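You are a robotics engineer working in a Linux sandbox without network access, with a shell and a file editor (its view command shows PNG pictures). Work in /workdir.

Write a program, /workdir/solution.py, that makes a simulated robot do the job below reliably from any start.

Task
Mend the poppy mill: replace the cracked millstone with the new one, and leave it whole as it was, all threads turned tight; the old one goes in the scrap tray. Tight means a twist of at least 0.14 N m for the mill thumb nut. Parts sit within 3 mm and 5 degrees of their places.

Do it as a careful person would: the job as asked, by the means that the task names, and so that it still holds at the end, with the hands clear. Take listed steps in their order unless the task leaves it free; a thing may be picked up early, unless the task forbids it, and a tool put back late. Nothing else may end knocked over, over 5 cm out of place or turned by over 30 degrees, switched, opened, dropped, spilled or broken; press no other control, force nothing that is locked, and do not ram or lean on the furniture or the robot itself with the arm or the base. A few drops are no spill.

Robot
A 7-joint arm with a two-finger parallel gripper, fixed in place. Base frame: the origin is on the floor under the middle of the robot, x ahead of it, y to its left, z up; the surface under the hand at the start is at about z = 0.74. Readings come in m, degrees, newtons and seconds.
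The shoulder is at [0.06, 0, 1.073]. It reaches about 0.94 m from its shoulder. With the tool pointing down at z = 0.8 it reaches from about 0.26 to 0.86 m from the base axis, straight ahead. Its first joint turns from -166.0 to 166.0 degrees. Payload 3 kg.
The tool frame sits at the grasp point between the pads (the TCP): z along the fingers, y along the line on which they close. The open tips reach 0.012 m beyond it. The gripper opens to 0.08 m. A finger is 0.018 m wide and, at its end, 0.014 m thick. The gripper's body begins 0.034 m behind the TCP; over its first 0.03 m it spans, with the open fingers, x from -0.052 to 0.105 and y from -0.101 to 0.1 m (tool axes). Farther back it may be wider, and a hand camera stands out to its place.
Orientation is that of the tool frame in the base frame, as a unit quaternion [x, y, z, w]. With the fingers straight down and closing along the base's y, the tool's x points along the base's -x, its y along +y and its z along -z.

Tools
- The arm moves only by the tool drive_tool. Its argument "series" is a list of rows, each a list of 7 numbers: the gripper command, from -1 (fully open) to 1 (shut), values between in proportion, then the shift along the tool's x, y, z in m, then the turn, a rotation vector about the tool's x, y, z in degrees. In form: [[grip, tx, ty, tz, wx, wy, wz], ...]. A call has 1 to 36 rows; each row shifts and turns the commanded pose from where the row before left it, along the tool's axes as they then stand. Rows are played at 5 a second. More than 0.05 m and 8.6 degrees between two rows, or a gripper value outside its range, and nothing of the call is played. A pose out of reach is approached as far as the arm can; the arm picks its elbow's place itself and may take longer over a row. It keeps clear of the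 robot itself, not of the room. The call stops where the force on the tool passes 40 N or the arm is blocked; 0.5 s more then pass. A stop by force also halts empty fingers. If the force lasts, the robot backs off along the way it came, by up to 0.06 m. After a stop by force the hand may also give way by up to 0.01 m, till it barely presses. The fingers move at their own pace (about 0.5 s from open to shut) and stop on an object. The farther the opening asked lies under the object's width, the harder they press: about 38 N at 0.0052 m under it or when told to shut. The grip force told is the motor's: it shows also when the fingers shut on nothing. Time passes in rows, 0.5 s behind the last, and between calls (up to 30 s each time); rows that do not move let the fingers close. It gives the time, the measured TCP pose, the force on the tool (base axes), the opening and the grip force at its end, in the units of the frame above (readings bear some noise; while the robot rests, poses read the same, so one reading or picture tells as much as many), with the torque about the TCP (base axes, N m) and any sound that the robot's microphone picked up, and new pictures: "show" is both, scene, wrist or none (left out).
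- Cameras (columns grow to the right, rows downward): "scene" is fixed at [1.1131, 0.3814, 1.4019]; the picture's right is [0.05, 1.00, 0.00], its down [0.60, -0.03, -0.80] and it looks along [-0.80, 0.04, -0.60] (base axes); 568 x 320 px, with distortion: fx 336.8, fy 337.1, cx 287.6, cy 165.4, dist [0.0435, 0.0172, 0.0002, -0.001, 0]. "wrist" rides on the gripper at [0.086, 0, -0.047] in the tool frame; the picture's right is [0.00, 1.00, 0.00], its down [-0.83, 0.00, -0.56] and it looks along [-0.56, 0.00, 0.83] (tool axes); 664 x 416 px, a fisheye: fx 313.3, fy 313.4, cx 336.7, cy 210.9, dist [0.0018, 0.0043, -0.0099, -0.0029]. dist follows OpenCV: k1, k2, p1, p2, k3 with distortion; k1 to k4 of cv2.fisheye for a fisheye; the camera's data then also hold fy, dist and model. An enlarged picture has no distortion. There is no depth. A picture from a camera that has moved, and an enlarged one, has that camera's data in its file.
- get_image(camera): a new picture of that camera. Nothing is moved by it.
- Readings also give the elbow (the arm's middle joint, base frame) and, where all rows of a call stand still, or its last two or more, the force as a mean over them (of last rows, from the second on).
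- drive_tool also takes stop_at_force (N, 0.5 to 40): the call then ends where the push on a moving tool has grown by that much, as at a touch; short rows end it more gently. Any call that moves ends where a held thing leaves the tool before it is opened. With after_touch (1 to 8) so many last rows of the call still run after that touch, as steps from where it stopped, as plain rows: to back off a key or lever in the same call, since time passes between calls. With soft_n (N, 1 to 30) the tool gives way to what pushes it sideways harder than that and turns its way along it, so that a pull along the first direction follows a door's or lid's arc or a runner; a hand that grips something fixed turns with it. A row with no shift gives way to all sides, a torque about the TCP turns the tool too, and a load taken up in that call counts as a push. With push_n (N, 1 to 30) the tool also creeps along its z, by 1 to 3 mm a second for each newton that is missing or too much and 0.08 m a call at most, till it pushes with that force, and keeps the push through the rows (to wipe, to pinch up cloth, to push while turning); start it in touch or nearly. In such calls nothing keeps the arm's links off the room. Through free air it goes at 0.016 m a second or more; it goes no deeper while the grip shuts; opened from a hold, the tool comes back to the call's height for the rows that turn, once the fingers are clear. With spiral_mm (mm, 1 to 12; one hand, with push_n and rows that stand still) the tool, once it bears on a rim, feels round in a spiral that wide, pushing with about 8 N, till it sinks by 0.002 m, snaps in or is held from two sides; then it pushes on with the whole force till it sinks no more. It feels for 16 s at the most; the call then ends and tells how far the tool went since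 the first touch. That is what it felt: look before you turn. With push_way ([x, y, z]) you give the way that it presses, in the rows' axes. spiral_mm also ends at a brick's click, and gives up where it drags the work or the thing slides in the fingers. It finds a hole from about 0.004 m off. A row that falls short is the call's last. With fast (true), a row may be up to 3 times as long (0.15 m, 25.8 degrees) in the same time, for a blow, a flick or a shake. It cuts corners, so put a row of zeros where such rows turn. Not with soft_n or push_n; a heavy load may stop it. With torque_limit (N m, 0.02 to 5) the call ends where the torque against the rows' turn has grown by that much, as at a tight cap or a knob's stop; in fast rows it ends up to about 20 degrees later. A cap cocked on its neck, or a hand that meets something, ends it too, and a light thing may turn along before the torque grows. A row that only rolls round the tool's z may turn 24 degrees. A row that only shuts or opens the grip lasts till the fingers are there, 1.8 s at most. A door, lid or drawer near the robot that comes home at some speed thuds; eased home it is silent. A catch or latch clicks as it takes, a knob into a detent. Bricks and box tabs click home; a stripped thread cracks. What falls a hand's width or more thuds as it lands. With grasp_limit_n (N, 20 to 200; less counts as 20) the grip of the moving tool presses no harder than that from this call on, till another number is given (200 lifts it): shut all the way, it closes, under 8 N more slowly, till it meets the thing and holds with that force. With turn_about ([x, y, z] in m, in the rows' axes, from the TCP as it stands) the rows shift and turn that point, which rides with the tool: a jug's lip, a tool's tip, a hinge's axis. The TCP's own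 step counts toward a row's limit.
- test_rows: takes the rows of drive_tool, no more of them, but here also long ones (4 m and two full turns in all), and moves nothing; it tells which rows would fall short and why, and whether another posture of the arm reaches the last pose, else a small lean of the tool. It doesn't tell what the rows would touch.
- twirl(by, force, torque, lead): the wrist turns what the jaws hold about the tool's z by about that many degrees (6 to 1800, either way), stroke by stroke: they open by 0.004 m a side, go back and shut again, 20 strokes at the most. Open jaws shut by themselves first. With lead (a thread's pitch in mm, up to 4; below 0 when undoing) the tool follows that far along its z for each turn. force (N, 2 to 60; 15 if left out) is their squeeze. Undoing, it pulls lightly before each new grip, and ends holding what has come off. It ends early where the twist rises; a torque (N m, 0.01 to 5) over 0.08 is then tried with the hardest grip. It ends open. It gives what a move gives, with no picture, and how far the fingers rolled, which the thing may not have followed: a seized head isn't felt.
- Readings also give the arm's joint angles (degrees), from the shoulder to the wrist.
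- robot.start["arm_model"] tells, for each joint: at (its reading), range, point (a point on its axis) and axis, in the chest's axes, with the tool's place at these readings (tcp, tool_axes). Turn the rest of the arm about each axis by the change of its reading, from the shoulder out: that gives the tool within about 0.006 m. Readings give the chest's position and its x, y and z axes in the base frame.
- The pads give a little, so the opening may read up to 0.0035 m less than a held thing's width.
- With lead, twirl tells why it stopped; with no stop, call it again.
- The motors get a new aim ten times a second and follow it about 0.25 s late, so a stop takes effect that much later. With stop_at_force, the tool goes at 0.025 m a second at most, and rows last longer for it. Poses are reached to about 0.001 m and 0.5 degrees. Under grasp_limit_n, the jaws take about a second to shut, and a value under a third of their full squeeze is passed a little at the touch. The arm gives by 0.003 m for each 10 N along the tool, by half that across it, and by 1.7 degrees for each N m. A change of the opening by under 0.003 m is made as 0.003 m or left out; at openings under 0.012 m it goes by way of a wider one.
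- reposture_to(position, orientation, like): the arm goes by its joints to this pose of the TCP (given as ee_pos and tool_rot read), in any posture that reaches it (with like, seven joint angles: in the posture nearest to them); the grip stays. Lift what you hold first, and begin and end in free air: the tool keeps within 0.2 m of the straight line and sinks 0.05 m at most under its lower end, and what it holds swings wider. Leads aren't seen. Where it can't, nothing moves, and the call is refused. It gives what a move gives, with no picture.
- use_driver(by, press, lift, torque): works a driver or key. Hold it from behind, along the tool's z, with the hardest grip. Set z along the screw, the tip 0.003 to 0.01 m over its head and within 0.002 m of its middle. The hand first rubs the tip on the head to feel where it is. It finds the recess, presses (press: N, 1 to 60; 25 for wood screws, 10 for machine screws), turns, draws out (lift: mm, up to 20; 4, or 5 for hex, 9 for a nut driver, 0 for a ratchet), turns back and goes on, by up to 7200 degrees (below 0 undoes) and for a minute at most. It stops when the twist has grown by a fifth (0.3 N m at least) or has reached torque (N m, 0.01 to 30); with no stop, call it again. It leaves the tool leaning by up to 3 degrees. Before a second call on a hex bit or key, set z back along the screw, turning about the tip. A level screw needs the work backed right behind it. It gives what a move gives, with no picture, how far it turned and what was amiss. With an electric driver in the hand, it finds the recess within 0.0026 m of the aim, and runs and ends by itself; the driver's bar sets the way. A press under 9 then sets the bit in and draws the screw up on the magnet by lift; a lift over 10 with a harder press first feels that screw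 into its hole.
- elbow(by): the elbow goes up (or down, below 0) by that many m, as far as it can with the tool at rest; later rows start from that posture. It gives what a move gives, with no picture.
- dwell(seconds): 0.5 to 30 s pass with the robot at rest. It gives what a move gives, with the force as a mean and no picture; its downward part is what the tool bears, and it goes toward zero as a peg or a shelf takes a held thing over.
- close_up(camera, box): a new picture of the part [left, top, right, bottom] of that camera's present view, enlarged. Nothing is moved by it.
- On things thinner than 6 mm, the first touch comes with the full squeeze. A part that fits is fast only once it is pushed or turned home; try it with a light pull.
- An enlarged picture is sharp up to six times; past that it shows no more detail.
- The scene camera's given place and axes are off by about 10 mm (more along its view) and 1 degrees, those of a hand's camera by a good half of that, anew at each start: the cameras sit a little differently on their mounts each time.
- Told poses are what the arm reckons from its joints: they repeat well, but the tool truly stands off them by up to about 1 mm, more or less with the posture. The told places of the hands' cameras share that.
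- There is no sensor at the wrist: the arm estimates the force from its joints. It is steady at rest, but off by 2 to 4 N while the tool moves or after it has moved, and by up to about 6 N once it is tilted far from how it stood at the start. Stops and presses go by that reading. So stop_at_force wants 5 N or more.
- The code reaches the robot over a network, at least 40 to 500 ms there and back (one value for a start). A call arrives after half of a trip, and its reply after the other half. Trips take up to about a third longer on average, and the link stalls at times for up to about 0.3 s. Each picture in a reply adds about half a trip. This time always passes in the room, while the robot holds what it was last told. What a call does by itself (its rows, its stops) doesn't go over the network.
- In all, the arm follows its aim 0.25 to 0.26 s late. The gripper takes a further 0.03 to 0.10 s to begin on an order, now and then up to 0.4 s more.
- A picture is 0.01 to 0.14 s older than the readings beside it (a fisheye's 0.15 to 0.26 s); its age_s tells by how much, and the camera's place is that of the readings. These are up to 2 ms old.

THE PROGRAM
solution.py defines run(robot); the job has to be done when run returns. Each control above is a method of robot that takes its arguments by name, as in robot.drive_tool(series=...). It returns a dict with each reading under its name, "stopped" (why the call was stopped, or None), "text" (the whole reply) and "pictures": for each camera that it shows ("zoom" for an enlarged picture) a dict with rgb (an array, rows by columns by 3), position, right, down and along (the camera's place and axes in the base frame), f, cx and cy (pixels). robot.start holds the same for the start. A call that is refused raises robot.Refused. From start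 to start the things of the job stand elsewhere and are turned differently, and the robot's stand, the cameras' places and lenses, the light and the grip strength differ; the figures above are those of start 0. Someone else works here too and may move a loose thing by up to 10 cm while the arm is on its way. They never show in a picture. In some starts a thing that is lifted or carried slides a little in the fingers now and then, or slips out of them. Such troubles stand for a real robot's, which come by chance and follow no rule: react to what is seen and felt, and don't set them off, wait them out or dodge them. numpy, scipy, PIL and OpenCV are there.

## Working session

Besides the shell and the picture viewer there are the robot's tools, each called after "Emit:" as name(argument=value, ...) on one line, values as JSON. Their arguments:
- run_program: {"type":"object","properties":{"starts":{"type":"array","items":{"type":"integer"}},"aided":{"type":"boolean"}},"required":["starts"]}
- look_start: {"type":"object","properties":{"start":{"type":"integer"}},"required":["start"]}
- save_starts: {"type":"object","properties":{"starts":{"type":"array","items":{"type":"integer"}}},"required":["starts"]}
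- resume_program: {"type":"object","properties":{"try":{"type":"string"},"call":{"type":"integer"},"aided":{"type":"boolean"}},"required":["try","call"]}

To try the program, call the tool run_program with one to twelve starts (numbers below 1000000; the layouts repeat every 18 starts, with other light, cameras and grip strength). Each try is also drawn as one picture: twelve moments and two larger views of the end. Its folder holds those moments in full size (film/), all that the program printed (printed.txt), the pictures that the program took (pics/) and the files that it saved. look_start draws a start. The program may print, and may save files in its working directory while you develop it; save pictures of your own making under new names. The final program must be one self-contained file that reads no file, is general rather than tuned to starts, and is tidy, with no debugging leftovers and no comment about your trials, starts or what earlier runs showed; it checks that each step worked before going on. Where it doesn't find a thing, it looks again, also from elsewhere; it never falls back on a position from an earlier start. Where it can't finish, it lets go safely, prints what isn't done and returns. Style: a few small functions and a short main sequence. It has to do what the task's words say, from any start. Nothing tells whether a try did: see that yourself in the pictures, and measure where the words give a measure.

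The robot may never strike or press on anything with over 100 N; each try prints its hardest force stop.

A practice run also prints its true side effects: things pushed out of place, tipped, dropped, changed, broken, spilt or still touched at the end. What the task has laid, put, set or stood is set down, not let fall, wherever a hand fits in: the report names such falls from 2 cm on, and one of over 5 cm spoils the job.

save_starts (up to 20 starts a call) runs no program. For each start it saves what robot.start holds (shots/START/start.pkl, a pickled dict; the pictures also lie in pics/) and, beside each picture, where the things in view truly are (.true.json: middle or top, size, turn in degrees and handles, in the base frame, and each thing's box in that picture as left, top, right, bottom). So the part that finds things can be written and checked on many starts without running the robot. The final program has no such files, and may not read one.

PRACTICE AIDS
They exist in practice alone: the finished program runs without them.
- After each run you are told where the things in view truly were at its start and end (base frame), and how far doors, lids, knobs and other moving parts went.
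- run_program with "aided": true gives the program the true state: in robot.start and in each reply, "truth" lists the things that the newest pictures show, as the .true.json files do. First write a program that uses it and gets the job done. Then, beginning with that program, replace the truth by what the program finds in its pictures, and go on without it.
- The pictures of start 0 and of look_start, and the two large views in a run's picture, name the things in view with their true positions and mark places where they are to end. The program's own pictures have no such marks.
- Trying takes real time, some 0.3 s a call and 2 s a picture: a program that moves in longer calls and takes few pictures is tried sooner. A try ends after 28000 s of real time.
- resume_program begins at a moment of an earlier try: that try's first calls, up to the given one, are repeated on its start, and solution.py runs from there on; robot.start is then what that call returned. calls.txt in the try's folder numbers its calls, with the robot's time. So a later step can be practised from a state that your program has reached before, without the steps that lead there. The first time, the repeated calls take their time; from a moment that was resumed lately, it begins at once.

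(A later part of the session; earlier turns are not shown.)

View /workdir/tmp/a.png

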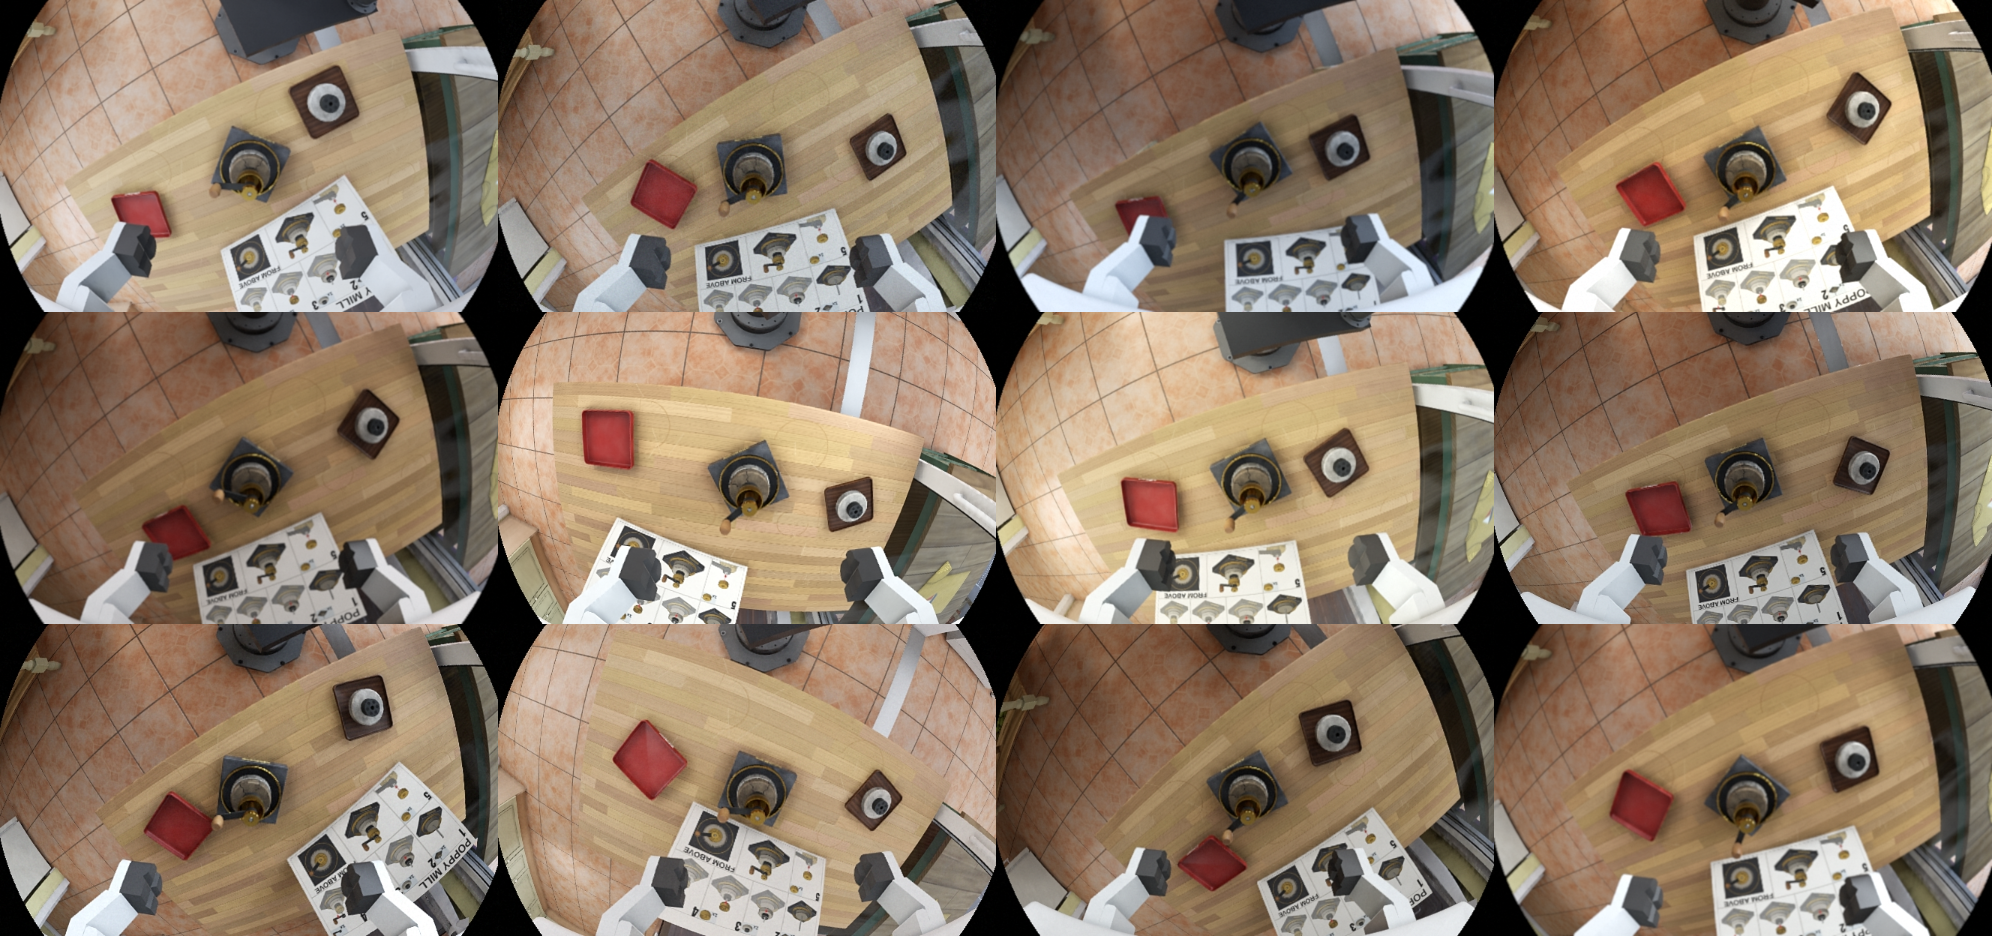

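```bash
cd /workdir && ls && cat base.py && cat body.py && cat tmp/kin.py && cat tmp/meas.py && cat tmp/mont.py
```

```text
base.py
body.py
pics
runs
shots
solution.py
start0
tmp
import numpy as np, cv2
from scipy.spatial.transform import Rotation as Rot

def down(yaw):
    """Tool axes with the fingers down; the hand's camera is on the side opposite to heading yaw."""
    return Rot.from_euler('z', yaw, degrees=True).as_matrix() @ np.diag([-1., 1., -1.])

class Arm:
    def __init__(s, robot):
        s.r = robot; s.grip = -1.0; s.take(robot.start)
    def take(s, o):
        s.o = o; s.p = np.array(o['ee_pos'], float); s.R = Rot.from_quat(o['tool_rot']).as_matrix(); return o
    def rows(s, p, R, step=0.04, turn=8.0, p0=None, R0=None):
        p0 = s.p if p0 is None else p0; R0 = s.R if R0 is None else R0
        d = np.array(p) - p0; w = Rot.from_matrix(R0.T @ R).as_rotvec()
        n = int(max(1, np.ceil(np.linalg.norm(d) / step), np.ceil(np.degrees(np.linalg.norm(w)) / turn)))
        out = []
        for i in range(n):
            Ri = R0 @ Rot.from_rotvec(w * i / n).as_matrix()
            out.append([s.grip, *(Ri.T @ d / n).tolist(), *np.degrees(w / n).tolist()])
        return out
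    def go(s, p, R=None, step=0.04, turn=8.0, **k):
        rows = s.rows(p, s.R if R is None else R, step, turn)
        for i in range(0, len(rows), 36):
            o = s.take(s.r.drive_tool(series=rows[i:i+36], **k))
            if o['stopped']: break
        return o
    def jaws(s, g, **k):
        s.grip = g
        return s.take(s.r.drive_tool(series=[[g,0,0,0,0,0,0]], **k))
def truth(o, name):
    for t in o['truth']:
        if t['name'] == name: return t
def save(name, pic):
    import pickle
    cv2.imwrite(name + '.png', pic['rgb'][:, :, ::-1]); pickle.dump(pic, open(name + '.pkl', 'wb'))
def look_from(a, target, dist, yaw, pitch):
    """camera looks at target from dist, heading yaw, looking down by pitch degrees"""
    cam_along = np.array([-0.5615, 0, 0.8275]); cam_p = np.array([0.086, 0, -0.047])
    R = down(yaw) @ Rot.from_euler('y', -(55.84 - pitch), degrees=True).as_matrix()
    al = R @ cam_along
    return np.array(target) - al * dist - R @ cam_p, R
def project(pic, P):
    P = np.atleast_2d(np.asarray(P, float)) - pic['position']
    x, y, z = P @ pic['right'], P @ pic['down'], P @ pic['along']
    model = pic.get('model'); k = pic.get('dist')
    if model == 'fisheye':
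        r = np.hypot(x, y) + 1e-12; t = np.arctan2(r, z)
        d = t * (1 + k[0]*t**2 + k[1]*t**4 + k[2]*t**6 + k[3]*t**8) / r
        u, v = x * d, y * d
    else:
        u, v = x / z, y / z
        if k is not None:
            r2 = u*u + v*v; g = 1 + k[0]*r2 + k[1]*r2**2 + k[4]*r2**3
            u, v = u*g + 2*k[2]*u*v + k[3]*(r2 + 2*u*u), v*g + k[2]*(r2 + 2*v*v) + 2*k[3]*u*v
    return np.stack([pic['cx'] + pic['f']*u, pic['cy'] + pic.get('fy', pic['f'])*v], -1)
def pose(az, tilt=0.0):
    """Tool axes: the camera's side faces azimuth az, and the fingers lean that way by tilt."""
    return Rot.from_euler('z', az, degrees=True).as_matrix() @ np.diag([1., -1., -1.]) @ Rot.from_euler('y', tilt, degrees=True).as_matrix()
def gap(w): return float(np.clip(1 - w / 0.04, -1, 1))
def zoom(a, P, half, name):
    """close-up around point P, half = half width in m"""
    w = dict(a.r.start['pictures']['wrist']) if 'wrist' in a.r.start.get('pictures', {}) else dict(W0)
    cp = a.p + a.R @ [0.086, 0, -0.047]
    w.update(position=cp, right=a.R @ [0,1,0], down=a.R @ [-0.8275,0,-0.5615], along=a.R @ [-0.5615,0,0.8275])
    c = project(w, P)[0]; h = w['f'] * half / np.linalg.norm(np.array(P) - cp)
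    b = [int(max(0,c[0]-h)), int(max(0,c[1]-h)), int(min(663,c[0]+h)), int(min(415,c[1]+h))]
    z = a.r.close_up(camera='wrist', box=b)
    pic = z['pictures']['zoom']; pic['p'] = a.p; pic['R'] = a.R; pic['truth'] = z.get('truth'); pic['box'] = b
    save(name, pic); return pic
W0 = dict(f=313.3, fy=313.4, cx=336.7, cy=210.9, dist=[0.0018, 0.0043, -0.0099, -0.0029], model='fisheye')
def brief(tag, o):
    print(tag, '|', ' | '.join(l for l in o['text'].split('\n') if not l.startswith(('chest','elbow'))))
import pickle
def azt(R):
    y = R[:,1]; az = np.degrees(np.arctan2(y[0], -y[1])); h = np.array([np.cos(np.radians(az)), np.sin(np.radians(az)), 0])
    return az, np.degrees(np.arctan2(R[:,2] @ h, -R[2,2]))
def bearing(p): return np.degrees(np.arctan2(p[1], p[0]-0.06))
def glide(a, p, rel, tilt, **k):
    az0, t0 = azt(a.R); b0 = bearing(a.p); az0 = b0 + (az0 - b0 - 45) % 360 + 45
    A = np.r_[a.p, az0, t0]; B = np.r_[p, bearing(p) + rel, tilt]; d = B - A
    n = int(np.ceil(max(np.linalg.norm(d[:3])/0.04, np.hypot(*d[3:])/8, 1))); rows = []; p0, R0 = a.p, a.R
    for i in range(1, n+1):
        s = A + d*i/n; R = pose(*s[3:]); rows.append([a.grip, *(R0.T @ (s[:3]-p0)).tolist(), *Rot.from_matrix(R0.T @ R).as_rotvec(degrees=True).tolist()]); p0, R0 = s[:3], R
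    rows += [[a.grip,0,0,0,0,0,0]]*3
    for i in range(0, len(rows), 36): o = a.take(a.r.drive_tool(series=rows[i:i+36], **k))
    return o
def run(robot):
    global W0
    a = Arm(robot); D = {'start': robot.start}
    m = np.array(truth(robot.start, 'poppy mill')['centre']); m[2] = 0
    def over(name, b, r):
        o = glide(a, [0.06 + r*np.cos(np.radians(b)), r*np.sin(np.radians(b)), 1.22], 180, 15); brief(name, o)
        g = robot.get_image(camera='wrist'); D[name] = dict(g['pictures']['wrist'], p=a.p, R=a.R, truth=g['truth'])
    over('o0', bearing(a.p), 0.40)
    b = bearing(m); r = np.hypot(m[0]-0.06, m[1]) - 0.14
    s = 1 if bearing(a.p) < b else -1
    over('o1', b - 24*s, r); over('o2', b + 24*s, r); over('o3', b, r)
    for k, (rel, t, z) in enumerate([(180,0,1.0),(100,0,0.95),(200,0,0.95),(290,0,0.95),(290,45,0.97)]):
        o = glide(a, m + [0,0,z], rel, t); brief('cal', o)
        D[f'c{k}'] = zoom(a, m + [0,0,0.82], 0.095, 'x')
    pickle.dump(D, open('data.pkl','wb'))
import sys; sys.path.insert(0,'/workdir')
from base import *
import pickle
class Kin:
    def __init__(s, start):
        m = start['arm_model']; s.at = np.radians(m['at']); s.lim = np.radians(m['range'])
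        s.point = np.array(m['point']) + start['chest position']; s.axis = np.array(m['axis']); s.axis /= np.linalg.norm(s.axis,axis=1)[:,None]
        s.tcp = np.array(m['tcp']) + start['chest position']; s.R = Rot.from_matrix(np.array(m['tool_axes']).T).as_matrix()
    def fk(s, q):
        R, t = np.eye(3), np.zeros(3); P = []; A = []
        for p, a, Q in zip(s.point, s.axis, Rot.from_rotvec(s.axis * (q - s.at)[:, None]).as_matrix()):
            P.append(R @ p + t); A.append(R @ a); t = t + R @ (p - Q @ p); R = R @ Q
        return R @ s.tcp + t, R @ s.R, np.array(P), np.array(A)
    def track(s, q, p, R, W=np.ones(7), k=0.0):
        for _ in range(4):
            p0, R0, P, A = s.fk(q); e = np.r_[p - p0, 0.3*Rot.from_matrix(R @ R0.T).as_rotvec()]
            J = np.vstack([np.cross(A, p0 - P).T, 0.3*A.T]) * W
            q = np.clip(q + W * (J.T @ np.linalg.solve(J @ J.T + 1e-5*np.eye(6), e)), *s.lim.T)
        return q
if __name__=='__main__':
    K=Kin(pickle.load(open('/workdir/shots/10/start.pkl','rb')))
    segs=[([-0.7,3.5,0.7,125.3,-0.2,51.3,0.2],[([.6,0,1],270,0),([.6,0,1],360,0)],[-5.7,3.4,5.6,125.5,-0.3,51.0,-179.7]),
    ([-5.2,27.8,3.1,113.4,-4.3,-11.1,-178.6],[([0.93,-0.02,0.95],375,50)],[-26.0,60.5,33.8,72.6,-24.6,6.9,-191.6]),
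    ([-23.9,59.4,31.3,73.1,-16.6,6.2,-197.1],[([.6,0,1],360,50)],[-8.1,2.5,8.2,154.1,0.4,-26.9,-180.8]),
    ([-7.8,-6.1,6.8,153.5,-4.4,-17.5,-176.1],[([.6,0.1,1],360,50)],[-4.8,6.7,27.7,147.7,43.0,-29.2,-206.5]),
    ([41.9,-0.4,34.1,154.3,-118.2,34.0,-28.6],[([.259,.457,.833],36.5,50)],[39.8,18.7,29.8,143.0,-130.0,41.2,-27.3]),
    ([37.4,-4.2,29.8,146.3,-110.5,23.6,-44.6],[([.617,.476,.96],36.5,50),([.617,.476,.783],36.5,50)],[16.7,55.0,24.3,89.3,-147.3,15.8,-49.6]),
    ([12.0,6.9,54.2,136.7,-9.2,39.6,97.9],[([.43,.46,.95],180,0),([.43,.46,.755],180,0)],[19.6,44.5,30.3,113.2,-40.2,33.3,77.3]),
    ([-18.5,21.9,85.5,134.8,-30.2,47.5,-204.8],[([.259,.457,.95],336.5,0),([.259,.457,.95],266.5,0),([.42,.35,.95],266.5,0),([.42,.35,.7556],266.5,0)],[11.7,34.1,26.9,131.5,-41.0,23.0,-12.6])]
    for q0,ws,q1 in segs:
        q=np.radians(q0)
        for p,az,t in ws:
            p0,R0,_,_=K.fk(q); w=Rot.from_matrix(R0.T@pose(az,t)).as_rotvec()
            for f in np.linspace(0,1,30)[1:]: q=K.track(q,p0+(np.array(p)-p0)*f,R0@Rot.from_rotvec(w*f).as_matrix())
        print(np.degrees(q).round(1),'\n',np.array(q1),(K.fk(np.radians(q1))[0]-p).round(4))
    # room
    def ray(pic,u,v,z):
        x=cv2.undistortPoints(np.array([[[u,v]]],float),np.array([[pic['f'],0,pic['cx']],[0,pic['fy'],pic['cy']],[0,0,1]]),pic['dist'])[0,0]
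        d=pic['right']*x[0]+pic['down']*x[1]+pic['along']; return (pic['position']+d*(z-pic['position'][2])/d[2]).round(3)
    ims=[]
    for i in (1,0,9,4):
        pic=pickle.load(open(f'/workdir/shots/{i}/start.pkl','rb'))['pictures']['scene']
        row=[]
        for z in (0.74,0.0):
            s=np.arange(-1,1.4,0.005); X,Y=np.meshgrid(s,-s+0.6)
            u=project(pic,np.stack([X.ravel(),Y.ravel(),z+0*X.ravel()],1)).astype(np.float32).reshape(*X.shape,2)
            im=cv2.remap(pic['rgb'][:,:,::-1],u[...,0],u[...,1],cv2.INTER_LINEAR)
            for a in np.arange(-1,1.4,0.2):
                for b in np.arange(-0.8,1.6,0.2): cv2.circle(im,(int((a+1)/.005),int((1.6-b)/.005)),1 if abs(a)+abs(b)>1e-6 else 4,(255,0,0),-1)
            row.append(im)
        ims.append(np.vstack(row))
    cv2.imwrite('a.png',np.hstack(ims))
import sys; sys.path.insert(0,'/workdir')
from base import *
import pickle
from scipy.optimize import least_squares
from scipy.ndimage import map_coordinates, gaussian_filter
def load(r,n):
    import glob
    p=pickle.load(open(f'/workdir/runs/{r}_start0/{n}.pkl','rb')); 
    im=p['rgb'].astype(np.float32); p['g']=[(gaussian_filter(im[...,c],1.2,order=(0,1)),gaussian_filter(im[...,c],1.2,order=(1,0))) for c in range(3)]; p['n']=n
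    return p
def fix(p,d):
    A=np.stack([p['right'],p['down'],p['along']],1); q=dict(p); q['position']=p['position']+A@d[:3]
    A=A@Rot.from_rotvec(d[3:]).as_matrix(); q['right'],q['down'],q['along']=A.T; return q
def circ(c,r,z,t): return np.stack([c[0]+r*np.cos(t),c[1]+r*np.sin(t),z+0*t],1)
def edges(p,c,r,z,w):
    t=np.linspace(0,2*np.pi,120,endpoint=False); u=project(p,circ(c,r,z,t)); T=project(p,circ(c,r,z,t+1e-3))-u
    n=np.stack([T[:,1],-T[:,0]],1); n/=np.linalg.norm(n,axis=1)[:,None]
    s=np.arange(-w,w+.01,.25); P=u[:,None]+n[:,None]*s[None,:,None]
    G=sum((map_coordinates(gx,[P[...,1],P[...,0]],order=1)*n[:,:1]+map_coordinates(gy,[P[...,1],P[...,0]],order=1)*n[:,1:])**2 for gx,gy in p['g'])**.5
    k=G.argmax(1); ok=(G.max(1)>3)&(k>0)&(k<len(s)-1)
    return t[ok],(u+n*s[k][:,None])[ok],n[ok]
if __name__=='__main__':
    names=[('004','mill0'),('004','mill1'),('004','mill2'),('004','nut0'),('005','cup0'),('005','st0'),('005','st1'),('005','bare1')]
    ims=[]
    for r,n in names:
        p=load(r,n); im=p['rgb'][:,:,::-1].copy()
        for rr,z in [(0.066,0.774),(0.062,0.774),(0.044,0.794),(0.041,0.816),(0.021,0.836),(0.027,0.870),(0.014,0.901),(0.003,0.901)]:
            for u in project(p,circ([0.259,0.457],rr,z,np.linspace(0,6.28,40))): cv2.circle(im,(int(u[0]+.5),int(u[1]+.5)),1,(0,0,255),-1)
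        ims.append(cv2.resize(im,(500,500)))
    cv2.imwrite('/workdir/tmp/a.png',np.vstack([np.hstack(ims[:4]),np.hstack(ims[4:])]))
def strength(p,c,r,z):
    """r,z arrays -> mean clipped normal gradient"""
    t=np.linspace(0,2*np.pi,72,endpoint=False)
    X=lambda t: np.stack([c[0]+r[:,None]*np.cos(t),c[1]+r[:,None]*np.sin(t),z[:,None]+0*t],-1).reshape(-1,3)
    u=project(p,X(t)); T=project(p,X(t+1e-3))-u; n=np.stack([T[:,1],-T[:,0]],1); n/=np.linalg.norm(n,axis=1)[:,None]+1e-12
    gn=0;gt=0
    for gx,gy in p['g']:
        a=map_coordinates(gx,[u[:,1],u[:,0]],order=1); b=map_coordinates(gy,[u[:,1],u[:,0]],order=1)
        gn=gn+(a*n[:,0]+b*n[:,1])**2; gt=gt+(a*n[:,1]-b*n[:,0])**2
    v=np.clip(np.sqrt(gn)-3*np.sqrt(gt),0,None); return np.sqrt(v).reshape(len(r),-1).mean(1)
def profile(pics,c,rs,zs,top=25):
    from scipy.ndimage import maximum_filter
    R,Z=np.meshgrid(rs,zs); S=[strength(p,c,R.ravel(),Z.ravel()).reshape(R.shape) for p in pics]
    M=np.exp(np.mean([np.log(s+0.15) for s in S],0)); pk=np.argwhere((M==maximum_filter(M,7)))
    pk=sorted(pk.tolist(),key=lambda k:-M[k[0],k[1]])[:top]
    print([(round(float(rs[j])*1000,1),round(float(zs[i])*1000,1),round(float(M[i,j]),2)) for i,j in pk])
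    return M
import sys,cv2,numpy as np
d=sys.argv[1]; cols=int(sys.argv[2]); sz=int(sys.argv[3]); ims=[]
for n in sys.argv[4:]:
    im=cv2.imread(f'{d}/{n}.png'); s=sz/max(im.shape[:2]); im=cv2.resize(im,None,fx=s,fy=s,interpolation=cv2.INTER_AREA)
    c=np.zeros((sz,sz,3),np.uint8); c[:im.shape[0],:im.shape[1]]=im[:sz,:sz]; cv2.putText(c,n,(4,14),0,0.5,(0,255,255),1); ims.append(c)
while len(ims)%cols: ims.append(np.zeros_like(ims[0]))
cv2.imwrite('/workdir/tmp/a.png',np.vstack([np.hstack(ims[i:i+cols]) for i in range(0,len(ims),cols)]))
```

```bash
cd /workdir && ls runs runs/007_start0 runs/005_start0 shots/0 shots/0/pics && cat shots/0/pics/*scene*.true.json | head -150
```

```text
runs:
002_start0
003_start0
004_start0
005_start0
006_start10
007_start0
007_start1
007_start10
007_start11
007_start2
007_start3
007_start4
007_start5
007_start6
007_start7
007_start8
007_start9

runs/005_start0:
bare0.pkl
bare0.png
bare1.pkl
bare1.png
bare2.pkl
bare2.png
calls.txt
crank0.pkl
crank0.png
crank0w.pkl
crank0w.png
crank_held0.pkl
crank_held0.png
crank_held1.pkl
crank_held1.png
crank_table.pkl
crank_table.png
cup0.pkl
cup0.png
cup1.pkl
cup1.png
cup2.pkl
cup2.png
cup3.pkl
cup3.png
cup4.pkl
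cup4.png
cup_table.pkl
cup_table.png
film
film.png
nut_held.pkl
nut_held.png
nut_table.pkl
nut_table.png
pics
printed.txt
solution.py
st0.pkl
st0.png
st1.pkl
st1.png
st2.pkl
st2.png
st3.pkl
st3.png
st4.pkl
st4.png
st_scrap.pkl
st_scrap.png

runs/007_start0:
calls.txt
data.pkl
film
film.png
pics
printed.txt
solution.py
x.pkl
x.png

shots/0:
pics
start.pkl

shots/0/pics:
000_scene.json
000_scene.png
000_scene.true.json
000_wrist.json
000_wrist.png
000_wrist.true.json
{"time_s": 0.0, "things": [{"name": "poppy mill", "centre": [0.259, 0.457, 0.82], "size": [0.15, 0.15, 0.161], "yaw": -45.0, "tilt": 0, "foot_top_z": [0.74, 0.901], "box": [264, 129, 330, 194]}, {"name": "new millstone", "centre": [0.033, 0.386, 0.765], "size": [0.088, 0.088, 0.042], "yaw": 5.0, "tilt": 0, "foot_top_z": [0.744, 0.786], "box": [261, 123, 285, 141]}, {"name": "brass seed cup", "centre": [0.259, 0.457, 0.853], "size": [0.054, 0.054, 0.034], "yaw": -45.0, "tilt": 0, "foot_top_z": [0.836, 0.87], "box": [291, 136, 307, 152]}, {"name": "mill crank", "centre": [0.289, 0.443, 0.889], "size": [0.087, 0.024, 0.04], "yaw": -25.0, "tilt": 3, "foot_top_z": [0.867, 0.911], "box": [286, 135, 302, 152]}, {"name": "mill thumb nut", "centre": [0.259, 0.457, 0.893], "size": [0.03, 0.03, 0.016], "yaw": -45.0, "tilt": 0, "foot_top_z": [0.885, 0.901], "box": [293, 127, 303, 136]}, {"name": "cracked millstone", "centre": [0.259, 0.457, 0.815], "size": [0.088, 0.088, 0.042], "yaw": -45.0, "tilt": 0, "foot_top_z": [0.794, 0.836], "box": [283, 148, 311, 168]}, {"name": "scrap", "top": [0.617, 0.476, 0.744], "size": [0.154, 0.144], "yaw": -15.0}, {"name": "poppy mill leaflet", "centre": [0.228, 0.725, 0.873], "size": [0.42, 0.193, 0.265], "yaw": 12.0, "tilt": 0, "foot_top_z": [0.74, 1.005], "box": [327, 62, 459, 215]}, {"name":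 "small wooden tray", "centre": [0.033, 0.386, 0.746], "size": [0.14, 0.14, 0.012], "yaw": 5.0, "tilt": 0, "foot_top_z": [0.74, 0.752], "box": [253, 123, 293, 147]}]}
```

View /workdir/start0/pics/000_scene.png

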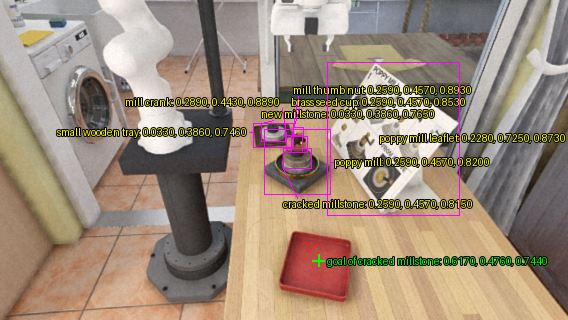

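```bash
cd /workdir && python tmp/mont.py runs/005_start0 5 380 bare0 bare1 bare2 crank0 crank_held0 crank_held1 crank_table cup0 cup1 cup2 cup3 cup4 cup_table nut_held nut_table st0 st1 st2 st3 st_scrap; cat runs/005_start0/solution.py | tail -70; cat runs/005_start0/calls.txt | head -120
```

```text
        d = t * (1 + k[0]*t**2 + k[1]*t**4 + k[2]*t**6 + k[3]*t**8) / r
        u, v = x * d, y * d
    else:
        u, v = x / z, y / z
        if k is not None:
            r2 = u*u + v*v; g = 1 + k[0]*r2 + k[1]*r2**2 + k[4]*r2**3
            u, v = u*g + 2*k[2]*u*v + k[3]*(r2 + 2*u*u), v*g + k[2]*(r2 + 2*v*v) + 2*k[3]*u*v
    return np.stack([pic['cx'] + pic['f']*u, pic['cy'] + pic.get('fy', pic['f'])*v], -1)
def pose(az, tilt=0.0):
    """Tool axes: the camera's side faces azimuth az, and the fingers lean that way by tilt."""
    return Rot.from_euler('z', az, degrees=True).as_matrix() @ np.diag([1., -1., -1.]) @ Rot.from_euler('y', tilt, degrees=True).as_matrix()
def gap(w): return float(np.clip(1 - w / 0.04, -1, 1))
def zoom(a, P, half, name):
    """close-up around point P, half = half width in m"""
    w = dict(a.r.start['pictures']['wrist']) if 'wrist' in a.r.start.get('pictures', {}) else dict(W0)
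    cp = a.p + a.R @ [0.086, 0, -0.047]
    w.update(position=cp, right=a.R @ [0,1,0], down=a.R @ [-0.8275,0,-0.5615], along=a.R @ [-0.5615,0,0.8275])
    c = project(w, P)[0]; h = w['f'] * half / np.linalg.norm(np.array(P) - cp)
    b = [int(max(0,c[0]-h)), int(max(0,c[1]-h)), int(min(663,c[0]+h)), int(min(415,c[1]+h))]
    z = a.r.close_up(camera='wrist', box=b)
    pic = z['pictures']['zoom']; pic['p'] = a.p; pic['R'] = a.R; pic['truth'] = z.get('truth'); pic['box'] = b
    save(name, pic); return pic
W0 = dict(f=313.3, fy=313.4, cx=336.7, cy=210.9, dist=[0.0018, 0.0043, -0.0099, -0.0029], model='fisheye')
def brief(tag, o):
    print(tag, '|', ' | '.join(l for l in o['text'].split('\n') if not l.startswith(('chest','elbow'))))
def tr(a, tag):
    o = a.r.get_image(camera='wrist')
    print(tag, [(t['name'], t.get('centre'), t['yaw'], t.get('tilt'), t.get('foot_top_z')) for t in o['truth'] if t['name'] in ('mill thumb nut','mill crank','brass seed cup','cracked millstone','new millstone')])
def setdown(a, z):
    a.go([a.p[0], a.p[1], z + 0.008])
    o = a.go([a.p[0], a.p[1], z - 0.008], step=0.002, stop_at_force=6); brief('setdown', o)
def run(robot):
    a = Arm(robot); a.grip = 1.0
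    m = np.array([0.259, 0.457, 0.0])
    rad = np.degrees(np.arctan2(m[1], m[0]-0.06))
    o = a.go(m + [0,0,0.95]); brief('lift', o)
    a.go(m + [0,0,0.95], pose(rad+270)); a.go(m + [0,0,0.95], pose(rad+200))
    zoom(a, a.p, 0.03, 'nut_held'); tr(a, 'held')
    N = np.array([0.42,0.35,0]); C = np.array([0.43,0.46,0]); U = np.array([0.42,0.56,0])
    a.go(N + [0,0,0.95]); setdown(a, 0.7545); a.jaws(gap(0.046)); a.go(N + [0,0,0.80]); zoom(a, N + [0,0,0.75], 0.03, 'nut_table'); tr(a, 'nut down')
    a.go(N + [0,0,0.95])
    a.go(m + [0,0,0.93], pose(155)); zoom(a, m + [0,0,0.89], 0.03, 'crank0'); zoom(a, m + [0.02,0,0.88], 0.07, 'crank0w')
    a.jaws(gap(0.036))
    o = a.go(m + [0,0,0.886], stop_at_force=8); brief('down', o)
    o = a.jaws(1); brief('crank grip', o); zoom(a, a.p, 0.03, 'crank_held0')
    o = a.go(m + [0,0,0.93], step=0.005, stop_at_force=12); brief('lift', o); zoom(a, a.p, 0.03, 'crank_held1'); tr(a, 'crank held')
    a.go(m + [0,0,0.95]); a.go(C + [0,0,0.95], pose(180)); setdown(a, 0.756); a.jaws(gap(0.04)); a.go(C + [0,0,0.81]); zoom(a, C + [0.02,0,0.75], 0.07, 'crank_table'); tr(a, 'crank down')
    a.go(C + [0,0,0.97])
    a.go(m + [0,0,0.97], pose(rad+200)); a.go(m + [0,0,0.97], pose(rad+290))
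    a.jaws(-1)
    az = rad + 330
    R = pose(az, 50)
    a.go(m + [0,0,0.97], pose(az))
    o = a.go(m + [0,0,0.94], R); brief('tilt', o); zoom(a, m + [0,0,0.86], 0.08, 'cup0')
    back = -R[:,2]*0.06
    o = a.go(m + [0,0,0.865] + back); brief('pre', o); zoom(a, m + [0,0,0.86], 0.08, 'cup1')
    o = a.go(m + [0,0,0.865], stop_at_force=8); brief('at', o); zoom(a, m + [0,0,0.86], 0.05, 'cup2')
    o = a.jaws(1); brief('cup grip', o); zoom(a, m + [0,0,0.86], 0.05, 'cup3')
    o = a.go(m + [0,0,0.95], step=0.005, stop_at_force=12); brief('lift', o); zoom(a, a.p, 0.05, 'cup4'); tr(a, 'cup held')
    a.go(U + [0,0,0.95]); setdown(a, 0.769); a.jaws(-1); a.go(U + [0,0,0.81]); zoom(a, U + [0,0,0.76], 0.05, 'cup_table'); tr(a, 'cup down')
    a.go(U + [0,0,0.95])
    o = a.go(m + [0,0,0.95]); zoom(a, m + [0,0,0.83], 0.08, 'st0')
    o = a.go(m + [0,0,0.833] + back*1.5); brief('pre', o); zoom(a, m + [0,0,0.83], 0.08, 'st1')
    o = a.go(m + [0,0,0.833], stop_at_force=8); brief('at', o); zoom(a, m + [0,0,0.83], 0.06, 'st2')
    o = a.jaws(1); brief('stone grip', o); zoom(a, m + [0,0,0.83], 0.06, 'st3')
    o = a.go(m + [0,0,0.96], step=0.005, stop_at_force=20); brief('lift', o); zoom(a, a.p, 0.06, 'st4'); tr(a, 'stone held')
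    S = np.array([0.617,0.476,0])
    a.go(S + [0,0,0.96]); setdown(a, 0.783); a.jaws(-1); a.go(S + [0,0,0.83]); zoom(a, S + [0,0,0.76], 0.11, 'st_scrap'); tr(a, 'stone down')
    a.go(S + [0,0,0.97]); a.go(m + [0,0,0.96]); zoom(a, m + [0,0,0.83], 0.08, 'bare0')
    a.go(m + [0,0,0.94] + back*1.5); zoom(a, m + [0,0,0.84], 0.08, 'bare1'); zoom(a, m + [0,0,0.89], 0.02, 'bare2')
1 2.5 s drive_tool
2 2.5 s close_up
3 2.7 s close_up
4 5.8 s drive_tool
5 5.8 s close_up
6 6.0 s close_up
7 9.0 s drive_tool
8 9.1 s close_up
9 9.2 s close_up
10 12.2 s drive_tool
11 14.0 s drive_tool
12 15.8 s drive_tool
13 90.2 s twirl
14 90.3 s close_up
15 161.9 s twirl
16 161.9 s close_up
17 205.5 s twirl
18 206.8 s drive_tool
19 211.0 s drive_tool
20 213.3 s drive_tool
21 213.4 s close_up
22 213.6 s get_image
23 215.9 s drive_tool
24 218.3 s drive_tool
25 220.1 s drive_tool
26 221.1 s drive_tool
27 222.1 s drive_tool
28 222.2 s close_up
29 222.3 s get_image
30 223.7 s drive_tool
31 227.1 s drive_tool
32 227.2 s close_up
33 227.3 s close_up
34 228.4 s drive_tool
35 230.7 s drive_tool
36 231.7 s drive_tool
37 231.8 s close_up
38 234.2 s drive_tool
39 234.3 s close_up
40 234.4 s get_image
41 235.3 s drive_tool
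42 237.6 s drive_tool
43 239.9 s drive_tool
44 241.9 s drive_tool
45 242.9 s drive_tool
46 243.9 s drive_tool
47 244.0 s close_up
48 244.1 s get_image
49 245.7 s drive_tool
50 248.7 s drive_tool
51 251.6 s drive_tool
52 252.6 s drive_tool
53 254.4 s drive_tool
54 257.6 s drive_tool
55 257.7 s close_up
56 258.7 s drive_tool
57 258.8 s close_up
58 261.9 s drive_tool
59 262.0 s close_up
60 263.6 s drive_tool
61 263.6 s close_up
62 267.9 s drive_tool
63 268.0 s close_up
64 268.1 s get_image
65 269.9 s drive_tool
66 271.6 s drive_tool
67 273.4 s drive_tool
68 274.4 s drive_tool
69 275.2 s drive_tool
70 275.3 s close_up
71 275.4 s get_image
72 276.8 s drive_tool
73 278.4 s drive_tool
74 278.5 s close_up
75 279.7 s drive_tool
76 279.8 s close_up
77 284.2 s drive_tool
78 284.2 s close_up
79 286.0 s drive_tool
80 286.1 s close_up
81 291.9 s drive_tool
82 292.0 s close_up
83 292.1 s get_image
84 294.6 s drive_tool
85 296.1 s drive_tool
86 298.2 s drive_tool
87 299.2 s drive_tool
88 300.1 s drive_tool
89 300.2 s close_up
90 300.3 s get_image
91 301.8 s drive_tool
92 304.1 s drive_tool
93 304.2 s close_up
94 305.3 s drive_tool
95 305.3 s close_up
96 305.5 s close_up
```

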